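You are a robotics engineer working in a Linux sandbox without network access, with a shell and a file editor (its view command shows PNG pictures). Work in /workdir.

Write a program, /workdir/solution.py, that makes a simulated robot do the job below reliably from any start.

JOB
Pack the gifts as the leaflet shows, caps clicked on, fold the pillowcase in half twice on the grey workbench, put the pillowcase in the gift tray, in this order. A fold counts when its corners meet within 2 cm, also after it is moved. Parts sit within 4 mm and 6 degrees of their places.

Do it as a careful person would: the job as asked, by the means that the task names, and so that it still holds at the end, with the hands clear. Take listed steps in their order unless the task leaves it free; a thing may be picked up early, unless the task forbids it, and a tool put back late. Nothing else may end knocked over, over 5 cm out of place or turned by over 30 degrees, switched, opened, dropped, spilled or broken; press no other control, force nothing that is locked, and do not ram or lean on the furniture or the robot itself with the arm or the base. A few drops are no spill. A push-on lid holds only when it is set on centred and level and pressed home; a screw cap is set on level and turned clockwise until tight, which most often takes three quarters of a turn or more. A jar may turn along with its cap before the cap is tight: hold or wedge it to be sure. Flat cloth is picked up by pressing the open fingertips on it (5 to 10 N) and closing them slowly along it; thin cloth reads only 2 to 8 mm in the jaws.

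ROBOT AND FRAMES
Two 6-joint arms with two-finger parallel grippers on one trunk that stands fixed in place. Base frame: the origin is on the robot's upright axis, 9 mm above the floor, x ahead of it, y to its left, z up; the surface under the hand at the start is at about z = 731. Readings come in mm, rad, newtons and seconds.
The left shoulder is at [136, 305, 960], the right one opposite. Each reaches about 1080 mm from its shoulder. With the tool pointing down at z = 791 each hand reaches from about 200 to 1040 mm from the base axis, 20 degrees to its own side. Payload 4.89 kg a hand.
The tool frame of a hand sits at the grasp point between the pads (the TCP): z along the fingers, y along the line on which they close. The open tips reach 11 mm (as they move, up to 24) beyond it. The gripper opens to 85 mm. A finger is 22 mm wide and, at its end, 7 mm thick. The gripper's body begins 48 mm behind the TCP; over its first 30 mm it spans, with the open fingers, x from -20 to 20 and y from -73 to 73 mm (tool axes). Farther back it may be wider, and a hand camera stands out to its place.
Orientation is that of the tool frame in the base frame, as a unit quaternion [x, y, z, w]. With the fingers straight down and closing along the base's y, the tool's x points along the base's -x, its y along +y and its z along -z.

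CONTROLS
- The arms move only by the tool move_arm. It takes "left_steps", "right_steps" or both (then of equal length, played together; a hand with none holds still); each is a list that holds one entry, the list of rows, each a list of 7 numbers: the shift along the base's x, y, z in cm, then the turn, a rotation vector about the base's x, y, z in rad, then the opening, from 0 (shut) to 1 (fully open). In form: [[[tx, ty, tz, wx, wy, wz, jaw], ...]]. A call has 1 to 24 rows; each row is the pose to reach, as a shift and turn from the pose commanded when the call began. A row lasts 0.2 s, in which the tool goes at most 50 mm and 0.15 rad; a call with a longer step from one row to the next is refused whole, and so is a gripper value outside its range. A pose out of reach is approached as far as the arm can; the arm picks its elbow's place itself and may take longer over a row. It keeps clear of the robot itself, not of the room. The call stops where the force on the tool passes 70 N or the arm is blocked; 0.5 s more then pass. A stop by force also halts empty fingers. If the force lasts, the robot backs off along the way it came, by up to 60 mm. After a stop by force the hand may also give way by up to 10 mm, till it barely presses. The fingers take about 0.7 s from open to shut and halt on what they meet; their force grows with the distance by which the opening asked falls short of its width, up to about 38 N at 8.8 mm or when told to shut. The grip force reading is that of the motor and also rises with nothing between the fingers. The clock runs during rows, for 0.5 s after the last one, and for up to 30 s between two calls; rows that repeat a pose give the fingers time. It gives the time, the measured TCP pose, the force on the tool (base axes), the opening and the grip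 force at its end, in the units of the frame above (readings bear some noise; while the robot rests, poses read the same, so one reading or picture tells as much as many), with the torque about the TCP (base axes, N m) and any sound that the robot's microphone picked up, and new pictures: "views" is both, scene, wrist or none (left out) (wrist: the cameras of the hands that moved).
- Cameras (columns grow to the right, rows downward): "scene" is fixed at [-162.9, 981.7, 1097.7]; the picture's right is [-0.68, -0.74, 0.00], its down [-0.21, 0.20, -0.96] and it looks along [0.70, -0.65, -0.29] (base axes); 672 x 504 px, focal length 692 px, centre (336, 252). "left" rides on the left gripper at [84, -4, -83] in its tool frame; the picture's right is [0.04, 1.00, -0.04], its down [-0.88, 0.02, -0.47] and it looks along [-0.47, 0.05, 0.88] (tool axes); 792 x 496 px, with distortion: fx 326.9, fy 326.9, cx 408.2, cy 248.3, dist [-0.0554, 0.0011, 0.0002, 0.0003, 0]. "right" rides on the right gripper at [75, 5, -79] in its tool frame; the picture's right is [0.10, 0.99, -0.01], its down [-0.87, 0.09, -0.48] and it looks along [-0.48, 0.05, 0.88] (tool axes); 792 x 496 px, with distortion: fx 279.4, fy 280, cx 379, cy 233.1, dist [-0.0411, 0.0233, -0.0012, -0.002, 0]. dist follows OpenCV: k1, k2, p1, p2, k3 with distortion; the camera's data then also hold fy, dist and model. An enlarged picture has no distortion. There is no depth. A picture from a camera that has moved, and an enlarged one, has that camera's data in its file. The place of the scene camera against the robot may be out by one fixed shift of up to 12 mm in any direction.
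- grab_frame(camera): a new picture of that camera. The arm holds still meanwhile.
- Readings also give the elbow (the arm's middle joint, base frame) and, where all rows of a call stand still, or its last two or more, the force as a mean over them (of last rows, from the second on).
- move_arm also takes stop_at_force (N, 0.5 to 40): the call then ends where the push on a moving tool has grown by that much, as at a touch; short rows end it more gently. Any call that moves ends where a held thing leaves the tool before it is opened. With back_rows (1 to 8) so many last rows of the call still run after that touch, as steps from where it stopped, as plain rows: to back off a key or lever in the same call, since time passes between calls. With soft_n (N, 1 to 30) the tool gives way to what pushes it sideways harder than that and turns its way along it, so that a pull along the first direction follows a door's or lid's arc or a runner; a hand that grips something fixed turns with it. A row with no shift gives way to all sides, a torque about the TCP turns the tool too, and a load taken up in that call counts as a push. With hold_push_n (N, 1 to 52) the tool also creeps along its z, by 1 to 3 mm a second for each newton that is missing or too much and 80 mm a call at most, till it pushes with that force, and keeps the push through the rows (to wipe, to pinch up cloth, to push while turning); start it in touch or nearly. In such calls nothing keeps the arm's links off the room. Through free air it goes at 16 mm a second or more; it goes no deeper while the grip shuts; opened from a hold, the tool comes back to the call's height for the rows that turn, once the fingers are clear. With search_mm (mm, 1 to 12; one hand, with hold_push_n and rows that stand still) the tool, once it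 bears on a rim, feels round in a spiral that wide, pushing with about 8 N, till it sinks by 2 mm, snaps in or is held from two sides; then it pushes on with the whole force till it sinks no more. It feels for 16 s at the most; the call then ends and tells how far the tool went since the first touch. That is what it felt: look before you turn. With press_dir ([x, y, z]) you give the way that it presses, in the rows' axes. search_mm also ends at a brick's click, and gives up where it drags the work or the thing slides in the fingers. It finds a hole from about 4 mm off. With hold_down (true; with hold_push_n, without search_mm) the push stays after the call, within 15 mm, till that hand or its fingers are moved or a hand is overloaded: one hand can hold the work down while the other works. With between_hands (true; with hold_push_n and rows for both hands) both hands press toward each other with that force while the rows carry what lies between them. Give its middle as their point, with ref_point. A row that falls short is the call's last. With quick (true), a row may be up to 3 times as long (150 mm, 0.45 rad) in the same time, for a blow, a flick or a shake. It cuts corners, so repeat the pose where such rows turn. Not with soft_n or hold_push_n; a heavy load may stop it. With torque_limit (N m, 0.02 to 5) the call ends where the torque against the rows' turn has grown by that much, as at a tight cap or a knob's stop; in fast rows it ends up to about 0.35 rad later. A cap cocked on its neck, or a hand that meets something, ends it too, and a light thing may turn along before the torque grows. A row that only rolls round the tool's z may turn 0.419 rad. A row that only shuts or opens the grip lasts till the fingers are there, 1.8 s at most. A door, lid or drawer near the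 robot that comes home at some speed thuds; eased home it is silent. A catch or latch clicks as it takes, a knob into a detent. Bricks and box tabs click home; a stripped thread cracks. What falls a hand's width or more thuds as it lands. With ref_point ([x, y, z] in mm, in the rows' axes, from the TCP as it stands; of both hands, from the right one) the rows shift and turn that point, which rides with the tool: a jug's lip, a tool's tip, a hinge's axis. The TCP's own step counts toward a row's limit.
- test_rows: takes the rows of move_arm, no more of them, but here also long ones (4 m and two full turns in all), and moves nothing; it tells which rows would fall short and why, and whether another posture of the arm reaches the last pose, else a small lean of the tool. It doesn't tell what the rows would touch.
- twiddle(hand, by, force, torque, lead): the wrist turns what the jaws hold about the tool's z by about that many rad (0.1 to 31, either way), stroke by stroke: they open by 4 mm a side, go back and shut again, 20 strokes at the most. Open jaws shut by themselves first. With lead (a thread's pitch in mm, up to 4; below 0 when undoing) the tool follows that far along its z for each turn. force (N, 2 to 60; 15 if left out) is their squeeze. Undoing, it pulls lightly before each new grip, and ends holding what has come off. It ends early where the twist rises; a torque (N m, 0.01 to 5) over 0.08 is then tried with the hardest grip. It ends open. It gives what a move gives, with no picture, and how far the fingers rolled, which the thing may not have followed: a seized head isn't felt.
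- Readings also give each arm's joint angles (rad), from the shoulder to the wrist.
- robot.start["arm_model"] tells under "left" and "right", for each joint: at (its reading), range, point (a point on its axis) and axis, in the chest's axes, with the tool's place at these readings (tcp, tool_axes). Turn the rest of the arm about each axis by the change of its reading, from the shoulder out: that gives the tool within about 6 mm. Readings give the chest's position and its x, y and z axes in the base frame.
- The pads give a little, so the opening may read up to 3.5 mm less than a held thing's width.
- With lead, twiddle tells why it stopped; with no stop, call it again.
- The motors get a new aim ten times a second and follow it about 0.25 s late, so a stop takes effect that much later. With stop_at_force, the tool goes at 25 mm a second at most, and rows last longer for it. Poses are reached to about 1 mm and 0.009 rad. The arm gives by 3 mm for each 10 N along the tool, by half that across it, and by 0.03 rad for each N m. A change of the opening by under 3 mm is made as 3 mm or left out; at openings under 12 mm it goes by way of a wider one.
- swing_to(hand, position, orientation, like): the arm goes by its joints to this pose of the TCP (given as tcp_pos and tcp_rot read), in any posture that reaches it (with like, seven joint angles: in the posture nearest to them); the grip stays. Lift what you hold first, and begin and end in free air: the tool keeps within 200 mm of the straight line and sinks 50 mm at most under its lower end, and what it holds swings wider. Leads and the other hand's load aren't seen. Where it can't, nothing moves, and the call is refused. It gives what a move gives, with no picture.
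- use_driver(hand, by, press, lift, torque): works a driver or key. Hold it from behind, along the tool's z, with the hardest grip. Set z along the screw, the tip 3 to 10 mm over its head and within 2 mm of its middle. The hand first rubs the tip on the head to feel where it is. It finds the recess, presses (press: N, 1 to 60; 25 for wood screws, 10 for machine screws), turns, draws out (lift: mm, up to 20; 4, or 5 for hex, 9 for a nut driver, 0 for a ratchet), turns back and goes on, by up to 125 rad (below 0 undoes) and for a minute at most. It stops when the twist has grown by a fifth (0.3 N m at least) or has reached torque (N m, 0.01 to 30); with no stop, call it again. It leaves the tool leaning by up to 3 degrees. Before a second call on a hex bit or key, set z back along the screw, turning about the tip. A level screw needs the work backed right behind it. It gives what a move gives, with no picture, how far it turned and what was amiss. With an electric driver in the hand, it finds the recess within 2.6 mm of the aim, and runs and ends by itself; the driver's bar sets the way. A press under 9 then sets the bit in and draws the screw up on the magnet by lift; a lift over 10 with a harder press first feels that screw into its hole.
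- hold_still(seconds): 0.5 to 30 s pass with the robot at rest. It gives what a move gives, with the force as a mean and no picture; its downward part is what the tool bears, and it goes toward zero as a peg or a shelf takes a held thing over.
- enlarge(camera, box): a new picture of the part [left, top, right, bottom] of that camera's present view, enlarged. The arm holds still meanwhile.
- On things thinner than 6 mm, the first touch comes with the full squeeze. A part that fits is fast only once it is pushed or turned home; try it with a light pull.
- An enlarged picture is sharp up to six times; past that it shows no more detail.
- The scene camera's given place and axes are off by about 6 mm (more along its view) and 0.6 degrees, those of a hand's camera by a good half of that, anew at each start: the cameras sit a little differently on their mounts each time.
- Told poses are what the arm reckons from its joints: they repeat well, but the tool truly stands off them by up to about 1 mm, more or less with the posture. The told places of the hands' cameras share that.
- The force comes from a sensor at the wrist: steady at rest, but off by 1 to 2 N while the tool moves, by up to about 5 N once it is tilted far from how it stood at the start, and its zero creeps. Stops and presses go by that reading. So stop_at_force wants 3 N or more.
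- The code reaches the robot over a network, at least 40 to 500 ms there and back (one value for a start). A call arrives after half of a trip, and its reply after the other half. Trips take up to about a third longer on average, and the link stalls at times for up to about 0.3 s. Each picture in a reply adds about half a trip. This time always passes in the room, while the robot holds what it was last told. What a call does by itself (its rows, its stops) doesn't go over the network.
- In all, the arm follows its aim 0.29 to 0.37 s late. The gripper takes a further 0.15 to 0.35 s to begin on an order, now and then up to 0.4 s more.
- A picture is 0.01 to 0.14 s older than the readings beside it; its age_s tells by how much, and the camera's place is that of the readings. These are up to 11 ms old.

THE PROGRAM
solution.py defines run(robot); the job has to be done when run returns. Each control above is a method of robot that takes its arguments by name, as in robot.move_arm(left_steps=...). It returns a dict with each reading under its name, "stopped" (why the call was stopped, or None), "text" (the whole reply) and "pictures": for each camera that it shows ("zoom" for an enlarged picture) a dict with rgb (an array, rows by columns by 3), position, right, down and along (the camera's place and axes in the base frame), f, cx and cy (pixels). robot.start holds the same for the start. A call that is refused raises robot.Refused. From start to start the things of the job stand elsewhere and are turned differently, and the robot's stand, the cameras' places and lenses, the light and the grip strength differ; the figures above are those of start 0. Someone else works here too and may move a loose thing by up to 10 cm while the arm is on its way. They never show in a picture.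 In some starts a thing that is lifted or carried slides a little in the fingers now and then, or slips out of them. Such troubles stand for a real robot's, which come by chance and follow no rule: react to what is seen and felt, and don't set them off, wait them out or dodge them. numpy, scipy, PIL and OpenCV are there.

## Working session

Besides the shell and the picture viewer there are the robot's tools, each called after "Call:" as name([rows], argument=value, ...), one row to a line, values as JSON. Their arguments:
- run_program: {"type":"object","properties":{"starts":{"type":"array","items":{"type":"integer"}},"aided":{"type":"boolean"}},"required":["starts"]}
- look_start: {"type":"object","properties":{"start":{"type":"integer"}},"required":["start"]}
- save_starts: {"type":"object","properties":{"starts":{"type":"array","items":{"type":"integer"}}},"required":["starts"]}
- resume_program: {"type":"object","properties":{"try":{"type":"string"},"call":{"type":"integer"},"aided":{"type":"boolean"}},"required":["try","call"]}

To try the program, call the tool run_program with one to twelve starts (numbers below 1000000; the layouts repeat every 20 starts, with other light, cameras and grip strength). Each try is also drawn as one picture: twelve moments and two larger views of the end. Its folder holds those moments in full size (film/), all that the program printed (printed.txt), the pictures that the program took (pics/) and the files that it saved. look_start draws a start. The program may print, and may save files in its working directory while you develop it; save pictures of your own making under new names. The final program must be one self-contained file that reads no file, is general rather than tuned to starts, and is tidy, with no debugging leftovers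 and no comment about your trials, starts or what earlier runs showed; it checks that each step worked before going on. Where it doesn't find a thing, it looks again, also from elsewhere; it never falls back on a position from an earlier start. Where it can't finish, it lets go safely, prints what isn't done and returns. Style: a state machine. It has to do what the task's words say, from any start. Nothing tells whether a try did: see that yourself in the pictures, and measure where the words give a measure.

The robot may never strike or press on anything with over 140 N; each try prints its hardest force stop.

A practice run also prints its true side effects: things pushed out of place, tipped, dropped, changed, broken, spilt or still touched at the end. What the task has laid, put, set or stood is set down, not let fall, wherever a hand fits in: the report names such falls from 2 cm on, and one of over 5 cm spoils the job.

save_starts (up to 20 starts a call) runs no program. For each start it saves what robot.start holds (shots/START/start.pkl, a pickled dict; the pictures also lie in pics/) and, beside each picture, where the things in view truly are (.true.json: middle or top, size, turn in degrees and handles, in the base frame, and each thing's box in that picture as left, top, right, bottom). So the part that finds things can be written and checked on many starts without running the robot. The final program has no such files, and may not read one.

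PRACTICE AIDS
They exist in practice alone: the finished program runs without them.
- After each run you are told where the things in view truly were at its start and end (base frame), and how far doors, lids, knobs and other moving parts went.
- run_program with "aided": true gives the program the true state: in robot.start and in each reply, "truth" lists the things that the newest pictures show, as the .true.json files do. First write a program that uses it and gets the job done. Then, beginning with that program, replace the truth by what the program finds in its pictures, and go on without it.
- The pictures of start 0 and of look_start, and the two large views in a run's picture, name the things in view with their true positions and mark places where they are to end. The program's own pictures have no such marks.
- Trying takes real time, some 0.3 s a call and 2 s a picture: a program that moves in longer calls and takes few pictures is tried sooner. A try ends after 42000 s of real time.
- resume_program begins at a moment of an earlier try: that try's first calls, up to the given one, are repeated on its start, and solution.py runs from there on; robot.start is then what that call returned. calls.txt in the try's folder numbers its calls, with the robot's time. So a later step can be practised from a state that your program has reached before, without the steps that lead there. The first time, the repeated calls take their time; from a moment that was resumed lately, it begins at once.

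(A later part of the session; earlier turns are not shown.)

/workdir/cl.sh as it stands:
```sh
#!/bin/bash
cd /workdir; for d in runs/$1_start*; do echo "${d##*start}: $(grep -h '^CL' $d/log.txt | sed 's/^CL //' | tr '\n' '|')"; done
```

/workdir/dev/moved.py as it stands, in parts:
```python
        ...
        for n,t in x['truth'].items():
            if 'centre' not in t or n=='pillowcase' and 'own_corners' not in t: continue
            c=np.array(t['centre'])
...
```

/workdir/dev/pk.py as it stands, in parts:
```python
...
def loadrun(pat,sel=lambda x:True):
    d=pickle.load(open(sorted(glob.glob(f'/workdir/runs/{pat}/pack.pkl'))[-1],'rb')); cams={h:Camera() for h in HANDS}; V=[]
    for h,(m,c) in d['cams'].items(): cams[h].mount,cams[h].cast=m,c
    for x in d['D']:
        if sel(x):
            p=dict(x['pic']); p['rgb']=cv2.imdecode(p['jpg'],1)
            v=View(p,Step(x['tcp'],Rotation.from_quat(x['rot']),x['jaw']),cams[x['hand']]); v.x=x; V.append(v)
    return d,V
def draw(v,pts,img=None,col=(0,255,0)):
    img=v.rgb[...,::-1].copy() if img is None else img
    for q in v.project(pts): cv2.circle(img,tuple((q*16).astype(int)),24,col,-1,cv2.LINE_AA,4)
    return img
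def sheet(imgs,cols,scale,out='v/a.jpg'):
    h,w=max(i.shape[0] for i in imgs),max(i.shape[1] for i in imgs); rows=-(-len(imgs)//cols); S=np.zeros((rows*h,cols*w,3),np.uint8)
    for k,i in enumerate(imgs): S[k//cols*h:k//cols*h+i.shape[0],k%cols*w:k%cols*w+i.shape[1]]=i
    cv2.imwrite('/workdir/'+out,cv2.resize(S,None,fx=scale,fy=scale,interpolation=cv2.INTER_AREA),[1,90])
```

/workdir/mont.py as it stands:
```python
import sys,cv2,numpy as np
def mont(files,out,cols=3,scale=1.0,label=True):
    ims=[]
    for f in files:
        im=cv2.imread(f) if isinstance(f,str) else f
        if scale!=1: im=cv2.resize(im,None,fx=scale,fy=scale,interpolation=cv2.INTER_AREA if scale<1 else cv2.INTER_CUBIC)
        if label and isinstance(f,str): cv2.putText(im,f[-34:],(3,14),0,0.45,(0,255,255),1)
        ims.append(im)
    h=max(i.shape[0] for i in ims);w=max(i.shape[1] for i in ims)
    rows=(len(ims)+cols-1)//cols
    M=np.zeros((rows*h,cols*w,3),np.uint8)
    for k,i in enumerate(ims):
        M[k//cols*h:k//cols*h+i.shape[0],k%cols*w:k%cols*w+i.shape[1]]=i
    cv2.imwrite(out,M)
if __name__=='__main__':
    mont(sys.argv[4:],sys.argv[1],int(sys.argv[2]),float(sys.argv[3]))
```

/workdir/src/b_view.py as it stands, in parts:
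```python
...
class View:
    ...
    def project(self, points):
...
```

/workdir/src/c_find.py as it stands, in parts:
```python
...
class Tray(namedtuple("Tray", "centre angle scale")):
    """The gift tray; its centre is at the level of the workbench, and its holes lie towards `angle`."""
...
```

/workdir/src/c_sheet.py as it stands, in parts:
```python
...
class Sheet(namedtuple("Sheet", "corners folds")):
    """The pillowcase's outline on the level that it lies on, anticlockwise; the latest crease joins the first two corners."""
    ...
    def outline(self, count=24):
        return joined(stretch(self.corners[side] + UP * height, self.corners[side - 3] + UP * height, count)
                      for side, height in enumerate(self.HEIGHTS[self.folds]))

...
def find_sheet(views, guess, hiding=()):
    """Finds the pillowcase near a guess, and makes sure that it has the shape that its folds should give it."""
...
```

Call:
run_program(starts=[2,6,7,9,10,12,16,18], aided=true)

```text
start 2: the program ran to its end; ended at 255 s after 114 calls; force stops 0; side effects: none; picture: runs/042_start2/film.png
truly, at the start (base frame, mm): pillow mist bottle middle [635.0, 298.0, 797.0], turned -36.0 degrees; sleep balm jar middle [423.0, 363.0, 765.0], turned 90.0 degrees; lavender oil bottle middle [471.0, 255.0, 786.0], turned 107.0 degrees; white spray cap middle [612.0, 198.0, 761.0], turned 61.0 degrees; balm lid middle [395.0, 218.0, 755.0], turned -38.0 degrees; pillowcase middle [519.0, -63.0, 740.0], its own corners [[335.0, 120.0, 740.0], [295.0, -179.0, 740.0], [694.0, -237.0, 741.0], [734.0, 61.0, 740.0]], 100% lying open; grey workbench top [688.0, -114.0, 739.0], turned -97.0 degrees; gift tray top [415.0, -418.0, 743.0], turned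 -97.0 degrees; gift set leaflet middle [905.0, -176.0, 870.0], turned -117.0 degrees; small gift board middle [497.0, 267.0, 743.0], turned -97.0 degrees; gift tray middle [453.0, -423.0, 758.0], turned -97.0 degrees
truly, at the end (base frame, mm): pillow mist bottle middle [635.0, 298.0, 797.0], turned -36.0 degrees; sleep balm jar middle [423.0, 363.0, 765.0], turned 90.0 degrees; lavender oil bottle middle [471.0, 255.0, 786.0], turned 107.0 degrees; white spray cap middle [612.0, 198.0, 761.0], turned 61.0 degrees; balm lid middle [395.0, 218.0, 755.0], turned -38.0 degrees; pillowcase middle [402.0, -407.0, 748.0], its own corners [[471.0, -478.0, 748.0], [466.0, -514.0, 745.0], [463.0, -522.0, 744.0], [458.0, -481.0, 749.0]], 27% lying open; grey workbench top [688.0, -114.0, 739.0], turned -97.0 degrees; gift tray top [415.0, -418.0, 743.0], turned -97.0 degrees; gift tray middle [453.0, -422.0, 758.0], turned -97.0 degrees; small gift board middle [497.0, 267.0, 743.0], turned -97.0 degrees

start 6: the program ran to its end; ended at 349 s after 136 calls; force stops 0; side effects: none; picture: runs/042_start6/film.png
truly, at the start (base frame, mm): pillow mist bottle middle [679.0, 155.0, 793.0], turned 26.0 degrees; sleep balm jar middle [639.0, 266.0, 762.0], turned -31.0 degrees; lavender oil bottle middle [582.0, 194.0, 780.0], turned 156.0 degrees; white spray cap middle [729.0, 132.0, 753.0], turned -175.0 degrees; balm lid middle [526.0, 215.0, 747.0], turned 77.0 degrees; pillowcase middle [600.0, -94.0, 731.0], its own corners [[430.0, 100.0, 731.0], [369.0, -195.0, 731.0], [763.0, -281.0, 733.0], [824.0, 14.0, 731.0]], 100% lying open; grey workbench top [765.0, -158.0, 731.0], turned -101.0 degrees; gift tray top [468.0, -440.0, 735.0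], turned -101.0 degrees; small gift board middle [647.0, 223.0, 734.0], turned -106.0 degrees; gift tray middle [509.0, -449.0, 752.0], turned -101.0 degrees; gift set leaflet middle [978.0, -246.0, 859.0], turned -117.0 degrees
truly, at the end (base frame, mm): pillow mist bottle middle [679.0, 155.0, 793.0], turned 26.0 degrees; sleep balm jar middle [639.0, 266.0, 762.0], turned -31.0 degrees; lavender oil bottle middle [582.0, 194.0, 780.0], turned 156.0 degrees; white spray cap middle [729.0, 132.0, 753.0], turned -175.0 degrees; balm lid middle [526.0, 215.0, 747.0], turned 77.0 degrees; pillowcase middle [448.0, -433.0, 741.0], its own corners [[504.0, -531.0, 747.0], [534.0, -519.0, 736.0], [502.0, -522.0, 745.0], [488.0, -527.0, 745.0]], 26% lying open; grey workbench top [765.0, -158.0, 731.0], turned -101.0 degrees; gift tray top [468.0, -440.0, 735.0], turned -101.0 degrees; gift tray middle [509.0, -449.0, 752.0], turned -101.0 degrees
CHECK_TRAY: the pillowcase does not lie as it should

start 7: the program ran to its end; ended at 225 s after 101 calls; force stops 0; side effects: none; picture: runs/042_start7/film.png
truly, at the start (base frame, mm): pillow mist bottle middle [569.0, 178.0, 799.0], turned -91.0 degrees; sleep balm jar middle [641.0, 262.0, 775.0], turned 179.0 degrees; lavender oil bottle middle [754.0, 289.0, 793.0], turned 111.0 degrees; white spray cap middle [703.0, 269.0, 766.0], turned -61.0 degrees; balm lid middle [818.0, 185.0, 759.0], turned -177.0 degrees; pillowcase middle [695.0, -99.0, 744.0], its own corners [[519.0, 90.0, 744.0], [468.0, -207.0, 744.0], [864.0, -280.0, 745.0], [915.0, 17.0, 744.0]], 100% lying open; grey workbench top [862.0, -156.0, 743.0], turned -99.0 degrees; gift tray top [575.0, -449.0, 747.0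], turned -99.0 degrees; small gift board middle [769.0, 232.0, 747.0], turned -91.0 degrees; gift tray middle [617.0, -456.0, 764.0], turned -99.0 degrees
truly, at the end (base frame, mm): pillow mist bottle middle [569.0, 178.0, 799.0], turned -91.0 degrees; sleep balm jar middle [641.0, 262.0, 775.0], turned 179.0 degrees; lavender oil bottle middle [754.0, 289.0, 793.0], turned 111.0 degrees; white spray cap middle [703.0, 269.0, 766.0], turned -61.0 degrees; balm lid middle [818.0, 185.0, 759.0], turned -177.0 degrees; pillowcase middle [628.0, -79.0, 749.0], its own corners [[688.0, -181.0, 747.0], [683.0, -189.0, 746.0], [684.0, -187.0, 744.0], [674.0, -180.0, 750.0]], 25% lying open; grey workbench top [862.0, -156.0, 743.0], turned -99.0 degrees; gift tray top [575.0, -449.0, 747.0], turned -99.0 degrees; gift tray middle [617.0, -456.0, 764.0], turned -99.0 degrees
LAY_IN_TRAY: the tray is not where it was

start 9: the program ran to its end; ended at 243 s after 117 calls; force stops 0; side effects: none; picture: runs/042_start9/film.png
truly, at the start (base frame, mm): pillow mist bottle middle [771.0, 96.0, 799.0], turned 62.0 degrees; sleep balm jar middle [652.0, 238.0, 776.0], turned 154.0 degrees; lavender oil bottle middle [814.0, 312.0, 760.0], turned 167.0 degrees; white spray cap middle [843.0, 134.0, 767.0], turned 100.0 degrees; balm lid middle [687.0, 149.0, 760.0], turned 57.0 degrees; pillowcase middle [689.0, -140.0, 745.0], its own corners [[530.0, 64.0, 745.0], [453.0, -227.0, 745.0], [841.0, -335.0, 746.0], [918.0, -44.0, 745.0]], 100% lying open; grey workbench top [850.0, -212.0, 744.0], turned -104.0 degrees; gift tray top [538.0, -478.0, 748.0], turned -104.0 degrees; gift tray middle [578.0, -488.0, 765.0], turned -104.0 degrees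; small gift board middle [749.0, 192.0, 748.0], turned -104.0 degrees
truly, at the end (base frame, mm): pillow mist bottle middle [771.0, 96.0, 799.0], turned 62.0 degrees; sleep balm jar middle [652.0, 238.0, 776.0], turned 154.0 degrees; lavender oil bottle middle [814.0, 312.0, 760.0], turned 167.0 degrees; white spray cap middle [843.0, 134.0, 767.0], turned 100.0 degrees; balm lid middle [687.0, 149.0, 760.0], turned 57.0 degrees; pillowcase middle [510.0, -475.0, 755.0], its own corners [[550.0, -584.0, 753.0], [541.0, -593.0, 751.0], [542.0, -594.0, 749.0], [532.0, -584.0, 755.0]], 25% lying open; grey workbench top [850.0, -212.0, 744.0], turned -104.0 degrees; gift tray top [538.0, -478.0, 748.0], turned -104.0 degrees; gift tray middle [578.0, -488.0, 765.0], turned -104.0 degrees

start 10: the program ran to its end; ended at 207 s after 97 calls; force stops 0; side effects: none; picture: runs/042_start10/film.png
truly, at the start (base frame, mm): pillow mist bottle middle [697.0, 281.0, 799.0], turned 156.0 degrees; sleep balm jar middle [488.0, 337.0, 768.0], turned 90.0 degrees; lavender oil bottle middle [733.0, 214.0, 787.0], turned -3.0 degrees; white spray cap middle [728.0, 346.0, 762.0], turned -174.0 degrees; balm lid middle [611.0, 272.0, 756.0], turned -81.0 degrees; pillowcase middle [609.0, -26.0, 741.0], its own corners [[428.0, 158.0, 741.0], [385.0, -140.0, 741.0], [783.0, -202.0, 743.0], [826.0, 96.0, 741.0]], 100% lying open; grey workbench top [778.0, -79.0, 740.0], turned -98.0 degrees; gift tray top [501.0, -380.0, 744.0], turned -98.0 degrees; small gift board middle [634.0, 313.0, 744.0], turned -109.0 degrees; gift tray middle [540.0, -385.0, 760.0], turned -98.0 degrees
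truly, at the end (base frame, mm): pillow mist bottle middle [697.0, 281.0, 799.0], turned 156.0 degrees; sleep balm jar middle [488.0, 337.0, 768.0], turned 90.0 degrees; lavender oil bottle middle [733.0, 214.0, 787.0], turned -3.0 degrees; white spray cap middle [728.0, 346.0, 762.0], turned -174.0 degrees; balm lid middle [611.0, 272.0, 756.0], turned -81.0 degrees; pillowcase middle [485.0, -370.0, 750.0], its own corners [[546.0, -463.0, 749.0], [544.0, -476.0, 747.0], [545.0, -477.0, 745.0], [537.0, -464.0, 753.0]], 26% lying open; grey workbench top [778.0, -79.0, 740.0], turned -98.0 degrees; gift tray top [501.0, -380.0, 744.0], turned -98.0 degrees; gift tray middle [540.0, -385.0, 760.0], turned -98.0 degrees; small gift board middle [634.0, 313.0, 744.0], turned -109.0 degrees

start 12: the program ran to its end; ended at 247 s after 118 calls; force stops 0; side effects: none; picture: runs/042_start12/film.png
truly, at the start (base frame, mm): pillow mist bottle middle [539.0, 95.0, 803.0], turned -4.0 degrees; sleep balm jar middle [502.0, 199.0, 772.0], turned 177.0 degrees; lavender oil bottle middle [641.0, 201.0, 790.0], turned -66.0 degrees; white spray cap middle [751.0, 102.0, 763.0], turned -3.0 degrees; balm lid middle [798.0, 147.0, 756.0], turned -66.0 degrees; pillowcase middle [602.0, -167.0, 740.0], its own corners [[441.0, 35.0, 740.0], [367.0, -257.0, 740.0], [756.0, -361.0, 742.0], [830.0, -69.0, 740.0]], 100% lying open; grey workbench top [764.0, -238.0, 740.0], turned -104.0 degrees; gift tray top [453.0, -507.0, 744.0], turned -104.0 degrees; small gift board middle [649.0, 142.0, 744.0], turned -92.0 degrees; gift set leaflet middle [958.0, -319.0, 874.0], turned -104.0 degrees; gift tray middle [495.0, -517.0, 761.0], turned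 -104.0 degrees
truly, at the end (base frame, mm): pillow mist bottle middle [539.0, 95.0, 803.0], turned -4.0 degrees; lavender oil bottle middle [641.0, 201.0, 790.0], turned -66.0 degrees; white spray cap middle [751.0, 102.0, 763.0], turned -3.0 degrees; balm lid middle [798.0, 147.0, 756.0], turned -66.0 degrees; pillowcase middle [441.0, -484.0, 751.0], its own corners [[547.0, -497.0, 758.0], [554.0, -450.0, 755.0], [463.0, -615.0, 745.0], [471.0, -598.0, 747.0]], 27% lying open; gift tray top [453.0, -507.0, 744.0], turned -104.0 degrees; gift tray middle [495.0, -517.0, 761.0], turned -104.0 degrees

start 16: the program ran to its end; ended at 261 s after 116 calls; force stops 0; side effects: none; picture: runs/042_start16/film.png
truly, at the start (base frame, mm): pillow mist bottle middle [500.0, 292.0, 807.0], turned 131.0 degrees; sleep balm jar middle [496.0, 410.0, 771.0], turned -48.0 degrees; lavender oil bottle middle [802.0, 256.0, 764.0], turned 86.0 degrees; white spray cap middle [669.0, 210.0, 761.0], turned -8.0 degrees; balm lid middle [579.0, 331.0, 765.0], turned -3.0 degrees; pillowcase middle [607.0, -11.0, 750.0], its own corners [[432.0, 180.0, 750.0], [378.0, -117.0, 750.0], [774.0, -194.0, 751.0], [828.0, 102.0, 750.0]], 100% lying open; grey workbench top [773.0, -71.0, 749.0], turned -100.0 degrees; gift tray top [486.0, -361.0, 753.0], turned -100.0 degrees; small gift board middle [621.0, 310.0, 753.0], turned -92.0 degrees; gift tray middle [524.0, -367.0, 768.0], turned -100.0 degrees
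truly, at the end (base frame, mm): pillow mist bottle middle [500.0, 292.0, 807.0], turned 131.0 degrees; sleep balm jar middle [496.0, 410.0, 771.0], turned -48.0 degrees; lavender oil bottle middle [802.0, 256.0, 764.0], turned 86.0 degrees; white spray cap middle [669.0, 210.0, 761.0], turned -8.0 degrees; balm lid middle [579.0, 331.0, 765.0], turned -3.0 degrees; pillowcase middle [473.0, -349.0, 761.0], its own corners [[525.0, -451.0, 759.0], [524.0, -454.0, 755.0], [519.0, -461.0, 754.0], [506.0, -461.0, 758.0]], 25% lying open; grey workbench top [773.0, -71.0, 749.0], turned -100.0 degrees; gift tray top [486.0, -359.0, 753.0], turned -100.0 degrees; gift tray middle [524.0, -366.0, 768.0], turned -100.0 degrees; small gift board middle [621.0, 310.0, 753.0], turned -92.0 degrees

start 18: the program ran to its end; ended at 250 s after 116 calls; force stops 0; side effects: none; picture: runs/042_start18/film.png
truly, at the start (base frame, mm): pillow mist bottle middle [389.0, 251.0, 801.0], turned 31.0 degrees; sleep balm jar middle [364.0, 327.0, 769.0], turned -123.0 degrees; lavender oil bottle middle [548.0, 390.0, 788.0], turned -179.0 degrees; white spray cap middle [478.0, 266.0, 760.0], turned -170.0 degrees; balm lid middle [634.0, 281.0, 753.0], turned -6.0 degrees; pillowcase middle [545.0, 12.0, 737.0], its own corners [[338.0, 168.0, 737.0], [340.0, -134.0, 737.0], [743.0, -136.0, 739.0], [741.0, 165.0, 737.0]], 100% lying open; grey workbench top [720.0, -15.0, 737.0], turned -89.0 degrees; gift tray top [487.0, -354.0, 741.0], turned -89.0 degrees; small gift board middle [504.0, 322.0, 740.0], turned -82.0 degrees; gift tray middle [530.0, -353.0, 758.0], turned -89.0 degrees; gift set leaflet middle [911.0, -74.0, 878.0], turned -71.0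 degrees
truly, at the end (base frame, mm): pillow mist bottle middle [389.0, 251.0, 801.0], turned 31.0 degrees; sleep balm jar middle [364.0, 327.0, 769.0], turned -123.0 degrees; lavender oil bottle middle [548.0, 390.0, 788.0], turned -179.0 degrees; balm lid middle [634.0, 281.0, 753.0], turned -6.0 degrees; pillowcase middle [460.0, -359.0, 747.0], its own corners [[520.0, -451.0, 747.0], [533.0, -454.0, 743.0], [529.0, -463.0, 742.0], [507.0, -452.0, 747.0]], 26% lying open; grey workbench top [720.0, -15.0, 737.0], turned -89.0 degrees; gift tray top [487.0, -354.0, 741.0], turned -89.0 degrees; small gift board middle [504.0, 322.0, 740.0], turned -82.0 degrees; gift tray middle [530.0, -353.0, 758.0], turned -89.0 degrees
```

```bash
cd /workdir && ./cl.sh 042; grep -h "^ST" runs/042_start{2,9,12,16}/log.txt; tail -3 runs/042_start7/log.txt | cut -c1-400
```

```text
10: x0.98|ONCE e0,0|j3/3|WICE 1,-6 -1,-6|j4/6|OLDS 11,-5 6,1 2,4 G13 (s0.71 d7 154x208)|j9/4 (0.5, 0.2)|t0.50/2|TRAY 9,-2 8,11 9,12 G17 (s0.73 d11 149x211)|
12: x1.07|ONCE e-2,1|j3/2|WICE 0,-7 -2,-7|j10/4|OLDS 37,-64 0,-116 0,10 G126 (s0.64 d9 144x206)|j6/5|OLDS 55,-89 11,-131 -3,16 G148 (s0.64 d18 137x197)|j6/6 [0, 0.15] (0.7, 0.2)|t0.46/3|TRAY 47,-117 42,-164 -3,18 G189 (s0.51 d25 140x218)|
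16: x0.96|ONCE e0,0|j3/3|WICE 1,-6 -3,-6|j4/3|OLDS 14,-4 10,-9 2,-3 G16 (s0.76 d12 149x208)|j6/10|OLDS 17,-7 14,-6 7,2 G18 (s0.72 d10 147x200)|j8/4 (0.5, 0.2)|t0.54/1|TRAY 17,-13 16,-10 13,-2 G21 (s0.67 d11 144x208)|
18: x1.09|ONCE e-1,0|j3/2|WICE 1,-6 -2,-5|j4/4|OLDS 14,-6 9,1 1,10 G21 (s0.76 d7 154x206)|j10/4|OLDS 6,0 15,2 14,12 G19 (s0.68 d9 149x207)|j8/11 (0.5, 0.2)|t0.55/4|TRAY 13,-1 26,2 22,11 G26 (s0.83 d14 150x225)|
2: x0.96|ONCE e0,0|j2/3|WICE -1,-7 -1,-9|j4/3|OLDS 13,-5 7,4 1,8 G18 (s0.72 d8 158x209)|j11/4|OLDS 14,0 14,22 10,32 G33 (s0.69 d12 155x201)|j8/6 [0.15, 0] (0.5, 0.05)|t0.51/3|TRAY 12,-5 12,32 11,40 G45 (s0.53 d19 169x198)|
6: x1.06|ONCE e-2,0|j2/3|WICE 2,-7 -2,-8|j8/3|OLDS 11,6 5,15 -4,18 G19 (s0.70 d12 152x194)|j8/4|OLDS 17,3 14,13 6,20 G22 (s0.63 d9 152x199)|j8/5 (0.5, 0.05)|t0.64/4|TROUBLE CHECK_TRAY the pillowcase does not lie as it should|TRAY 16,1 44,-16 13,-7 G48 (s0.56 d23 157x206)|
7: x1.07|ONCE e-1,0|j2/3|WICE 1,-7 -2,-6|j4/4|OLDS 14,-2 9,3 2,8 G15 (s0.71 d11 154x213)|j10/11 [0, 0.15] (0.7, 0.35)|t0.51/7|TROUBLE LAY_IN_TRAY the tray is not where it was|EXC d] for kind in self.packed], STANDING_TRAY)      ~~~~~~~~~~^^^^^^ KeyError: Kind(name='white spray cap', profile=((12.5, 0), (12.5, 27.2)), colour=<function white at 0x7fd68f7f7920>, bright=(27, 14)) |
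9: x1.06|ONCE e-1,1|j3/2|WICE 2,-6 -1,-4|j4/6|OLDS 12,-3 5,3 1,7 G15 (s0.78 d15 152x192)|j10/4|OLDS 14,-3 9,5 8,5 G14 (s0.73 d12 148x193)|j8/5 [0, 0.3] (0.7, 0.35)|t0.51/5|TRAY 17,-7 12,5 13,5 G18 (s0.78 d16 147x213)|
ST CHECK_FOLDS -153,-201 -144,17 14,8 4,-191 | 13,-5 7,4 1,8 -3.8
ST SQUARE_UP -153,-202 -144,17 14,8 4,-192 | 13,-5 7,4 1,8 -3.8
ST CHECK_FOLDS -153,-170 -131,36 16,31 9,-165 | 14,0 14,22 10,32 -5.4
ST LAY_IN_TRAY -153,-171 -131,37 15,31 10,-165 | 14,0 14,22 10,32 -5.4
ST CHECK_TRAY -94,-159 -116,41 64,39 64,-157 | 12,-5 12,32 11,40 0.7
ST CHECK_FOLDS -132,-184 -143,-4 14,7 15,-195 | 12,-3 5,3 1,7 3.1
ST SQUARE_UP -132,-184 -143,-4 13,7 14,-195 | 12,-3 5,3 1,7 2.7
ST CHECK_FOLDS -130,-186 -133,-2 14,6 19,-195 | 14,-3 9,5 8,5 1.4
ST LAY_IN_TRAY -130,-187 -133,-1 15,6 18,-195 | 14,-2 9,5 8,5 1.5
ST CHECK_TRAY -140,-211 -125,19 14,2 15,-194 | 17,-7 12,5 13,5 -6.6
ST CHECK_FOLDS -136,-196 -146,14 1,10 6,-192 | 37,-64 0,-116 0,10 0.9
ST SQUARE_UP -137,-196 -146,15 0,10 7,-192 | 36,-65 -1,-116 0,10 0.5
ST CHECK_FOLDS -133,-180 -125,6 -2,17 18,-191 | 55,-89 11,-131 -3,16 0.3
ST LAY_IN_TRAY -148,-187 -124,15 -1,18 4,-190 | 49,-93 1,-132 -2,16 -3.8
ST CHECK_TRAY -135,-194 -119,29 -4,23 31,-189 | 47,-117 42,-164 -3,18 0.5
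ST CHECK_FOLDS -139,-211 -142,5 17,-3 0,-203 | 14,-4 10,-9 2,-3 -1.1
ST SQUARE_UP -119,-199 -142,-10 18,-1 21,-207 | 15,-3 11,-8 3,-2 4.8
ST CHECK_FOLDS -138,-198 -127,2 17,2 12,-197 | 17,-7 14,-6 7,2 -10.4
ST LAY_IN_TRAY -136,-198 -126,2 16,1 15,-198 | 17,-6 14,-6 7,2 -9.8
ST CHECK_TRAY -124,-206 -116,1 18,2 28,-207 | 17,-13 16,-10 13,-2 1.2

CL EXC d] for kind in self.packed], STANDING_TRAY)      ~~~~~~~~~~^^^^^^ KeyError: Kind(name='white spray cap', profile=((12.5, 0), (12.5, 27.2)), colour=<function white at 0x7fd68f7f7920>, bright=(27, 14)) 
RSS 304 cpu 16.021346566
```

```bash
cd /workdir && cat > dev/t4.py <<'E'
from pk import *
imgs=[]
def crop(v,img,c,r=150):
    u=v.project(c).astype(int); img=np.pad(img,((r*2,r*2),(r*2,r*2),(0,0))); return img[u[1]+r:u[1]+3*r,u[0]+r:u[0]+3*r]
for a in sys.argv[1:]:
    run,tag,k=a.split(':'); d,V=loadrun(run.replace('_','_start'),lambda x:x['tag']==tag); V=V[int(k):int(k)+2]
    g=Sheet(*V[0].x['sheet']); C=np.array(V[0].x['truth']['pillowcase']['own_corners'])
    try: s=find_sheet(V,g,[Tray(*V[0].x['tray'])] if 'CK_TRAY' in tag else ())
    except Trouble: s=g
    for v in V: imgs.append(crop(v,draw(v,C,draw(v,s.outline(8)[0]),(255,0,0)),s.centre))
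sheet(imgs,4,1.6)
E
python3 dev/t4.py 042_2:CHECK_FOLDS:0 042_2:CHECK_FOLDS:2 042_16:SQUARE_UP:0 042_16:CHECK_FOLDS:2 042_12:CHECK_FOLDS:0 042_9:CHECK_FOLDS:0
```

```text
(no output)
```

View /workdir/v/a.jpg

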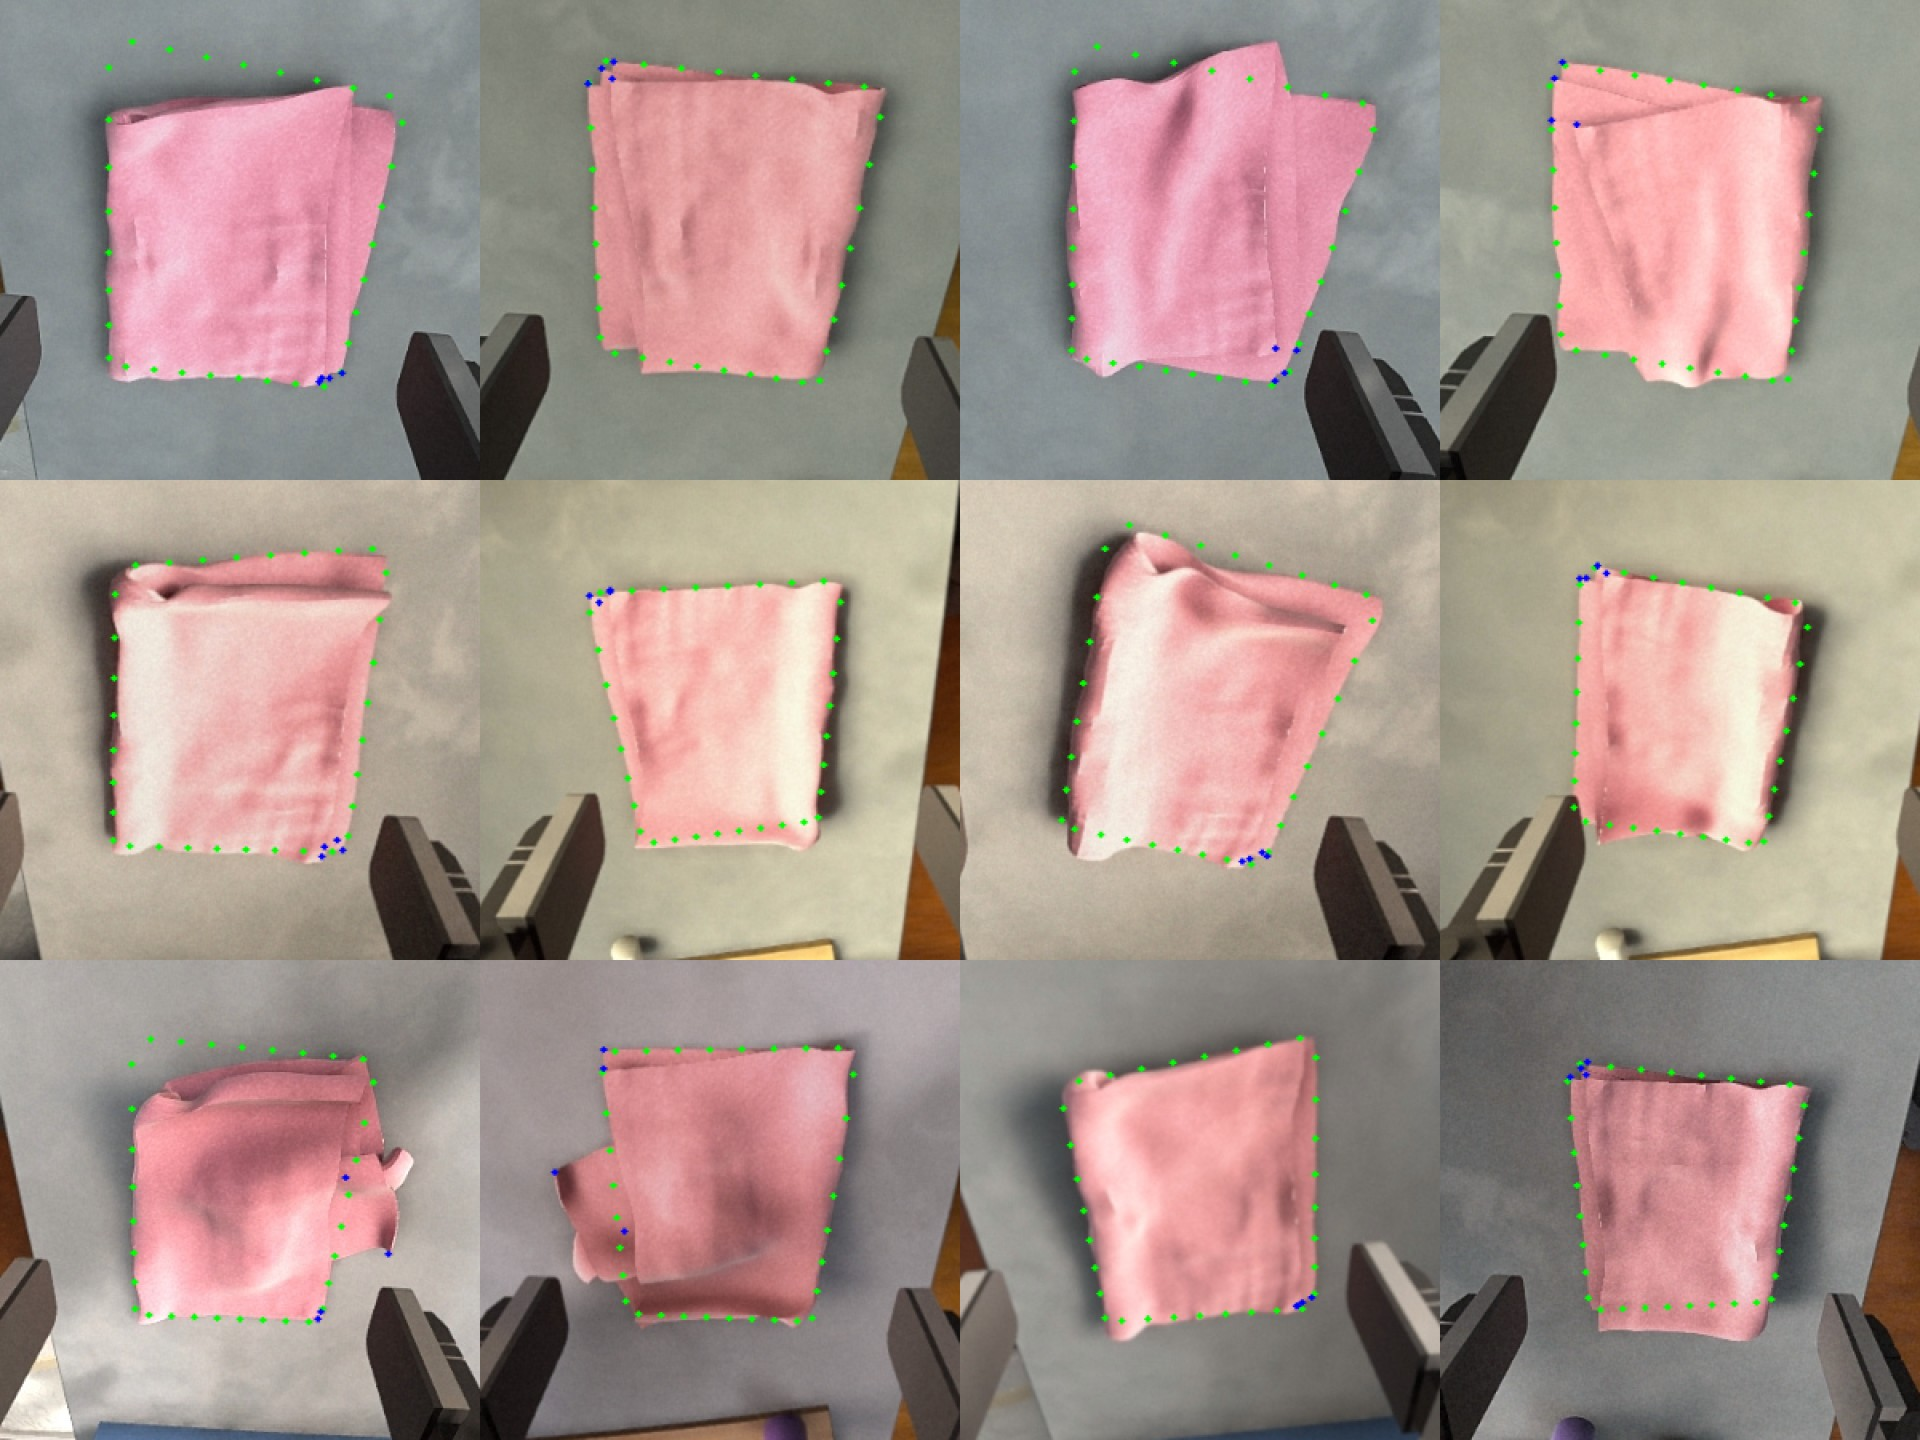

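```bash
cd /workdir && ./cl.sh 032 | cut -c1-330; echo; ./cl.sh 033 | cut -c1-420; echo; ./cl.sh 034 | cut -c1-420 | head -8; sed -n 1,40p dev/h_k1.py | cut -c1-220
```

```text
0: 0 drag 85 0|pleat L-6 D3 j4/3|f2 18,1 5,0 -3,7 z6 h32 a27 G21|dragu 18,1 5,0 -3,7 z6 h32 a27 G21|dragu 18,1 5,0 -3,7 z6 h32 a27 G21|dragu 18,1 5,0 -3,7 z6 h32 a27 G21|pinch[0.0] 18,1 5,0 -3,7 z6 h32 a27 G21|down0.0 6,17 2,5 -7,0 z6 h32 a27 G21|tray 6,17 2,5 -7,0 z6 h32 a27 G21|dragv 6,17 2,5 -7,0 z6 h32 a27 G21|dragv 6,17 2,5
1: -6 drag 85 1|pleat L-1 D17 j4/3|f2 15,0 35,-7 8,6 z5 h37 a28 G36|dragu 12,0 32,-8 7,5 z6 h37 a28 G33|dragu 12,1 32,-7 7,5 z6 h37 a28 G34|dragu 11,2 32,-5 7,5 z6 h37 a28 G33|pinch[10.5, 9.6, 6.8] 10,4 37,2 8,11 z10 h44 a22 G39|down6.8 14,2 28,-34 13,8 z8 h51 a18 G45|tray 14,3 30,-33 15,7 z8 h47 a21 G45|dragv 11,-3 19,-38 13,-1
2: -3 drag 75 0|pleat L3 D7 j5/4|f2 16,-3 8,-3 0,6 z5 h30 a27 G18|dragu 15,-2 8,-2 -1,7 z5 h30 a27 G18|dragu 15,0 8,-2 -2,7 z5 h31 a27 G18|dragu 13,1 7,-2 -3,6 z5 h31 a27 G17|pinch[10.9, 10.9, 10.9, 8.1] 14,1 11,0 -4,6 z6 h43 a20 G19|down8.1 13,0 14,-5 -18,-17 z6 h48 a16 G36|tray 12,-1 10,-6 -24,-15 z19 h47 a17 G39|dragu 18,-3 1
3: -3 fence 75 1|pleat L-7 D6 j7/4|f2 14,1 6,7 -6,14 z5 h32 a27 G23|fenceu 6,-1 4,5 -6,13 z6 h31 a27 G18|fencev 7,-1 5,4 -7,4 z5 h31 a27 G15|fenceu 4,-2 3,3 -7,4 z5 h31 a27 G13|pinch[8.2] 7,-1 11,5 3,6 z6 h35 a20 G13|down7.1 8,3 8,6 3,19 z5 h46 a17 G20|tray 6,5 6,9 1,19 z5 h44 a18 G20|EXC lf.play(paths, stride)|
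4: 1 drag 85 0|pleat L-5 D-9 j4/4|f2 13,-2 -4,1 -11,8 z5 h38 a27 G26|dragu 11,-3 -4,-2 -11,6 z5 h38 a26 G23|dragu 12,-1 -4,-1 -11,6 z5 h38 a26 G24|dragu 12,0 -3,-1 -11,5 z5 h38 a26 G24|pinch[8.1] 11,2 -4,1 -9,8 z4 h44 a19 G21|down7.2 13,-1 -2,-1 -7,7 z5 h59 a17 G22|tray 17,-1 3,-3 -2,5 z6 h47 a25 G20|EXC f.play(paths, stride)|
5: -5 fence 75 0|pleat L4 D22 j4/4|f2 14,1 30,-7 20,-6 z5 h27 a27 G31|fenceu 13,1 25,-9 14,-7 z5 h26 a27 G27|fenceu 13,2 26,-7 13,-7 z5 h26 a26 G27|fenceu 13,2 25,-8 13,-7 z5 h26 a26 G27|pinch[8.4] 14,2 30,-3 22,0 z5 h35 a21 G30|down7.6 12,2 30,-23 22,-23 z6 h48 a16 G38|tray 13,1 32,-26 24,-26 z4 h40 a18 G41|EXC f.play(paths, st
6: -4 fence 75 1|pleat L-0 D5 j10/3|f2 52,-94 43,-63 2,8 z7 h34 a29 G113|fencev 47,-15 22,15 0,0 z5 h36 a23 G50|fenceu 29,-14 18,10 22,-6 z20 h38 a23 G37|fenceu 28,-11 16,12 25,-6 z21 h39 a22 G34|pinch[9.2] 39,-23 34,-13 13,0 z11 h43 a18 G45|down7.2 38,-36 22,-32 9,-18 z13 h54 a13 G54|tray 46,-28 23,-21 7,5 z11 h51 a17 G55|EXC f
7: 2 drag 75 1|pleat L-3 D-8 j12/7|f2 9,1 -5,-3 -10,7 z6 h38 a27 G21|dragu 9,2 -4,-4 -10,6 z4 h37 a27 G19|dragu 9,1 -3,-5 -10,6 z4 h35 a27 G20|dragu 9,2 -3,-5 -10,4 z4 h34 a27 G20|pinch[5.2] 11,5 0,-2 -8,6 z5 h44 a21 G20|down4.8 14,3 16,-18 10,-2 z4 h44 a22 G24|tray 12,2 17,-20 17,-9 z3 h41 a25 G26|dragv 12,-5 15,-22 17,-13 z2 h
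8: -1 fence 85 1|pleat L-6 D4 j4/4|f2 13,-1 3,8 -4,13 z7 h39 a27 G22|fenceu 13,-3 2,7 -4,12 z8 h39 a27 G22|fenceu 11,-2 2,7 -5,12 z6 h39 a27 G22|fenceu 10,-3 3,6 -4,11 z6 h39 a27 G20|pinch[7.2] 12,-1 9,7 7,12 z4 h40 a20 G15|down6.7 12,-1 13,5 -19,-7 z7 h47 a17 G34|tray 15,-1 13,4 -23,-12 z4 h36 a23 G40|fenceu 14,1 10,4 -19,-17 z
9: 1 fence 75 1|pleat L-3 D-8 j13/11|f2 14,-2 -2,-3 -13,4 z6 h38 a28 G27|fenceu 12,-4 3,-5 -7,1 z6 h35 a28 G19|fenceu 11,-3 4,-5 -6,0 z6 h35 a28 G18|fenceu 12,-3 5,-6 -5,0 z6 h35 a28 G17|pinch[9.5, 8.0] 12,-2 12,-5 19,0 z4 h42 a21 G19|down7.2 13,-3 12,-5 -9,-7 z6 h64 a20 G22|tray 15,-5 15,-10 -6,-17 z8 h47 a25 G25|fenceu 15,-3 1

1: -2 sq 14 30 0 spine 100|pleat L-16 D5 j4/3|f2 14,21 7,26 0,33 z6 h32 a27 G33|sq(3) 11,19 5,22 -1,24 z7 h32 a26 G25|sq(0) 10,20 3,23 -1,23 z8 h32 a26 G24|slid 52,64 53,107 48,113 z5 h41 a29 G123|m201|grip56.4 52,64 53,107 48,113 z5 h41 a29 G123|hang -65,50 -108,50 -114,45 z5 h41 a29 G123|down -65,50 -108,50 -114,45 z5 h41 a29 G123|tray -65,50 -108,50 -114,45 z5 h41 a29 G123|
10: -5.5 sq 14 25 1 open 55|pleat L-3 D13 j4/4|f2 14,0 27,-6 -14,15 z6 h40 a27 G45|sq(10) 14,-1 29,-3 13,-8 z3 h40 a27 G30|sq(13) 14,-1 27,-3 14,-7 z6 h40 a27 G28|slid -2,-23 1,-41 -2,-27 z7 h29 a29 G41|m230|grip0.0 -2,-23 1,-41 -2,-27 z7 h29 a29 G41|hang -1,-23 1,-41 -2,-27 z7 h29 a29 G41|down -1,-23 1,-41 -2,-27 z7 h29 a29 G41|tray -1,-23 1,-41 -2,-27 z7 h29 a29 G41|
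12: -2 sq 14 15 0 crease 75|pleat L-1 D4 j5/3|f2 14,1 9,2 -1,6 z6 h38 a26 G16|sq(8) 13,1 0,2 3,2 z22 h38 a25 G24|sq(1) 12,6 -3,4 -4,4 z21 h38 a25 G25|slid -4,19 -17,21 -24,15 z7 h26 a28 G29|m233|grip2.0 -3,19 -19,23 -24,18 z7 h34 a28 G31|hang 5,3 7,-11 18,-29 z27 h256 a9 G43|
16: -5.5 sq 22 45 0 crease 75|pleat L-2 D9 j4/3|f2 16,-1 23,-17 -14,14 z5 h42 a26 G48|sq(9) 13,2 22,-14 -8,2 z16 h40 a26 G35|sq(12) 11,2 23,-15 -5,0 z19 h37 a26 G33|slid 11,5 29,-6 -3,8 z11 h37 a27 G35|m240|grip4.8 12,5 29,-5 -2,9 z10 h60 a26 G34|hang 7,-2 27,-11 -6,-1 z24 h254 a13 G38|down 7,9 27,-5 -9,9 z6 h63 a17 G38|tray 7,9 26,-6 -9,8 z6 h73 a18 G38|
18: -5.5 sq 14 15 0 open 85|pleat L0 D14 j4/3|f2 14,-1 33,-19 5,2 z4 h26 a28 G38|sq(5) 14,-3 34,-16 12,-8 z10 h26 a27 G38|sq(10) 16,-1 30,-8 15,-8 z13 h26 a26 G31|slid -3,-63 -9,-89 -5,-74 z7 h25 a30 G89|m186|grip56.2 -3,-63 -9,-89 -5,-74 z7 h25 a30 G89|hang -2,-63 -6,-89 -4,-74 z7 h25 a30 G89|down -2,-63 -6,-89 -4,-74 z7 h25 a30 G89|tray -2,-63 -6,-89 -4,-74 z7 h25 a30 G89|
2: -5.5 vp 15 45 1 spine 100|pleat L4 D24 j4/4|f2 15,-3 41,-12 12,4 z5 h24 a29 G43|vp(0) 17,-3 45,-8 12,0 z4 h22 a29 G46|vp(3) 16,-3 45,-8 10,1 z4 h23 a29 G46|slid 25,2 53,-3 19,7 z5 h25 a30 G53|m215|grip56.3 25,2 53,-3 19,7 z5 h25 a30 G53|hang -3,25 1,53 -8,19 z5 h25 a30 G53|
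3: -2 vp 30 45 0 open 85|pleat L-1 D9 j5/3|f2 17,2 7,4 0,12 z6 h32 a27 G20|vp(2) 12,-8 4,4 1,10 z6 h32 a27 G21|vp(15) 12,-9 4,3 0,8 z6 h32 a26 G21|slid 4,-15 7,-2 7,5 z5 h31 a27 G20|m189|grip56.1 4,-15 7,-2 7,5 z5 h31 a27 G20|hang 4,-15 7,-2 7,5 z5 h31 a27 G20|down 4,-15 7,-2 7,5 z5 h31 a27 G20|tray 4,-15 7,-2 7,5 z5 h31 a27 G20|
4: 1 vp 30 45 0 crease 75|EXC Slipped('the pillowcase is not in the fingers') 1651|
5: 1 sq 22 45 0 open 85|pleat L-6 D2 j4/3|f2 8,8 -2,9 -14,7 z4 h34 a27 G23|sq(5) 9,8 0,6 -6,-2 z5 h34 a25 G18|sq(0) 9,9 -1,7 -7,1 z5 h34 a25 G19|slid 28,-20 29,-33 21,-33 z5 h28 a28 G44|m238|grip0.0 28,-20 29,-33 21,-33 z5 h28 a28 G44|hang 29,-19 30,-32 22,-32 z5 h28 a28 G44|down 29,-19 30,-32 22,-32 z5 h28 a28 G44|tray 29,-19 30,-32 22,-32 z5 h28 a28 G44|
6: 1 sq 14 30 0 open 55|pleat L-5 D-12 j4/4|f2 17,10 1,16 -10,21 z6 h31 a27 G29|sq(3) 16,10 2,11 -5,10 z11 h32 a26 G22|sq(0) 15,8 -1,10 -6,9 z12 h32 a26 G22|slid 16,-10 16,5 12,8 z9 h27 a26 G20|m245|grip2.0 18,-17 18,-2 14,2 z9 h29 a26 G25|hang 8,-1 -12,2 -37,4 z33 h252 a10 G46|down 9,0 -12,2 -38,0 z31 h169 a9 G47|tray 15,-6 -31,-1 -51,12 z7 h65 a14 G68|
7: 1 sq 14 25 1 spine 100|pleat L1 D-6 j4/4|f2 11,-1 8,-9 -11,8 z5 h41 a27 G25|sq(3) 9,-1 9,-11 -8,-4 z3 h40 a27 G18|sq(1) 8,-1 6,-10 -10,-3 z5 h39 a26 G19|slid 11,-1 16,-4 0,7 z8 h39 a27 G19|m261|grip55.9 11,-1 16,-4 0,7 z8 h39 a27 G19|hang 1,11 3,16 -7,0 z8 h39 a27 G19|down 1,11 3,16 -7,0 z8 h39 a27 G19|tray 1,11 3,16 -7,0 z8 h39 a27 G19|
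9: -2 vp 15 45 1 open 55|pleat L1 D6 j5/3|f2 11,-2 5,1 -4,5 z7 h44 a26 G16|vp(7) 11,-4 4,0 -4,4 z8 h42 a26 G17|vp(9) 11,-6 4,0 -3,3 z8 h42 a26 G17|slid 10,-6 7,0 1,1 z17 h37 a25 G18|m286|grip6.8 16,-12 7,-12 3,-13 z26 h37 a22 G29|hang 15,-12 4,-8 -3,-16 z35 h259 a12 G38|down 17,-8 9,1 -9,8 z19 h54 a19 G31|tray 13,-10 7,-4 -14,2 z7 h51 a20 G30|

2: 1 0 0.5 50 right hand would fall short: row 13, 14, 15, 16 (row 13: the arm would meet the robot's body; short by 5.0 mm and 0.0 rad; no clear posture reaches the last pose from here)|1 0 0.5 -50 right hand would fall short: row 13, 14, 15, 16 (row 13: the arm would meet the robot's body; short by 5.0 mm and 0.0 rad; no clear posture reaches the last pose from here)|1 0 0.5 -150 right hand would fall short: row 13
def run(robot):
    s=Lab(robot); rig=s.rig; i=ticket()
    off,prim=[(-4,'fence'),(-3,'drag'),(-1,'fence'),(0,'drag'),(1,'fence'),(2,'drag'),(-5,'fence'),(-6,'drag'),(1,'drag'),(-3,'fence')][i]
    w,ca,e,pin=[(75,30,15,1),(75,30,15,0),(85,30,15,1),(85,30,15,0),(75,30,15,1)][i%5]
    log('CL',off,prim,w,pin)
    try:
        s.survey(); s.fold1(); s.fold2(off); t=s.t; zt=s.zt
        s.see('out',t-np.pi/2); s.see('diag',t-np.pi/4,.5); s.see('f2')
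        for k in range(3):
            if s.gap()<11: break
            s.see(s.correct(prim,zt,t+np.pi/2))
        C=at_height(s.spy.corners().mean(0),zt)
        P=Pinch({'right':(-ca,-1)}); L=Line(C+heading(t)*(e+w/2),t)
        rig.travel(P.poses(L.point+UP*100,t,w),zt+120); s.shot('precarry',['right'])
        gather(rig,P,L,w,14,3,-pin*w/2); L=Line(L.point-heading(t)*pin*w/2,t); J=[rig.opening('right')]
        while J[-1]>9.3 and len(J)<4:
            rig.play({'right':[rig.aim['right']]*5},hold_push_n=10); st=rig.aim['right']
            rig.play({'right':[st._replace(jaw=30)]*4+[st._replace(jaw=0)]*2},hold_push_n=10); rig.shift(['right'],UP*10); J.append(rig.opening('right'))
        s.shot('pinch',['right']); s.rep('pinch%s'%J)
        tr=s.tray; f=heading(tr.angle); o=tr.point(INSERT_FRONT,0,TRAY_FLOOR)
        E=Line(o-f*22+heading(tr.angle+np.pi/2)*(72-e),tr.angle-np.pi/2)
        beg=E.point-f*150+UP*200; turn=wrap(E.angle-t); top=L.point+UP*200+heading(t-np.pi/2)*60
        rig.play(P.paths([(top+(beg-top)*k,t+turn*k) for k in np.linspace(0,1,5)]),stride=25); s.t=E.angle
        rig.play(P.paths([(beg+(E.point+UP*10-beg)*k,E.angle) for k in np.linspace(0,1,16)]))
        s.shot('down',['right']); s.rep('down%.1f'%rig.opening('right'))
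        spread(rig,P,E,85,8,42); s.shot('spread',['right'])
        rig.shift(['right'],UP*110); s.see('tray',tr.angle,.35,260)
        for k in range(2):
            if s.gap()<11: break
            s.see(s.correct(prim,o[2],tr.angle),tr.angle,.35,260)
        rig.travel({'right':viewpoint(o-f*120,tr.angle,.3,330)},zt+150); s.shot('end',['right'])
    except Exception: log('CL EXC',traceback.format_exc()[-300:])
    finally: s.save()
```

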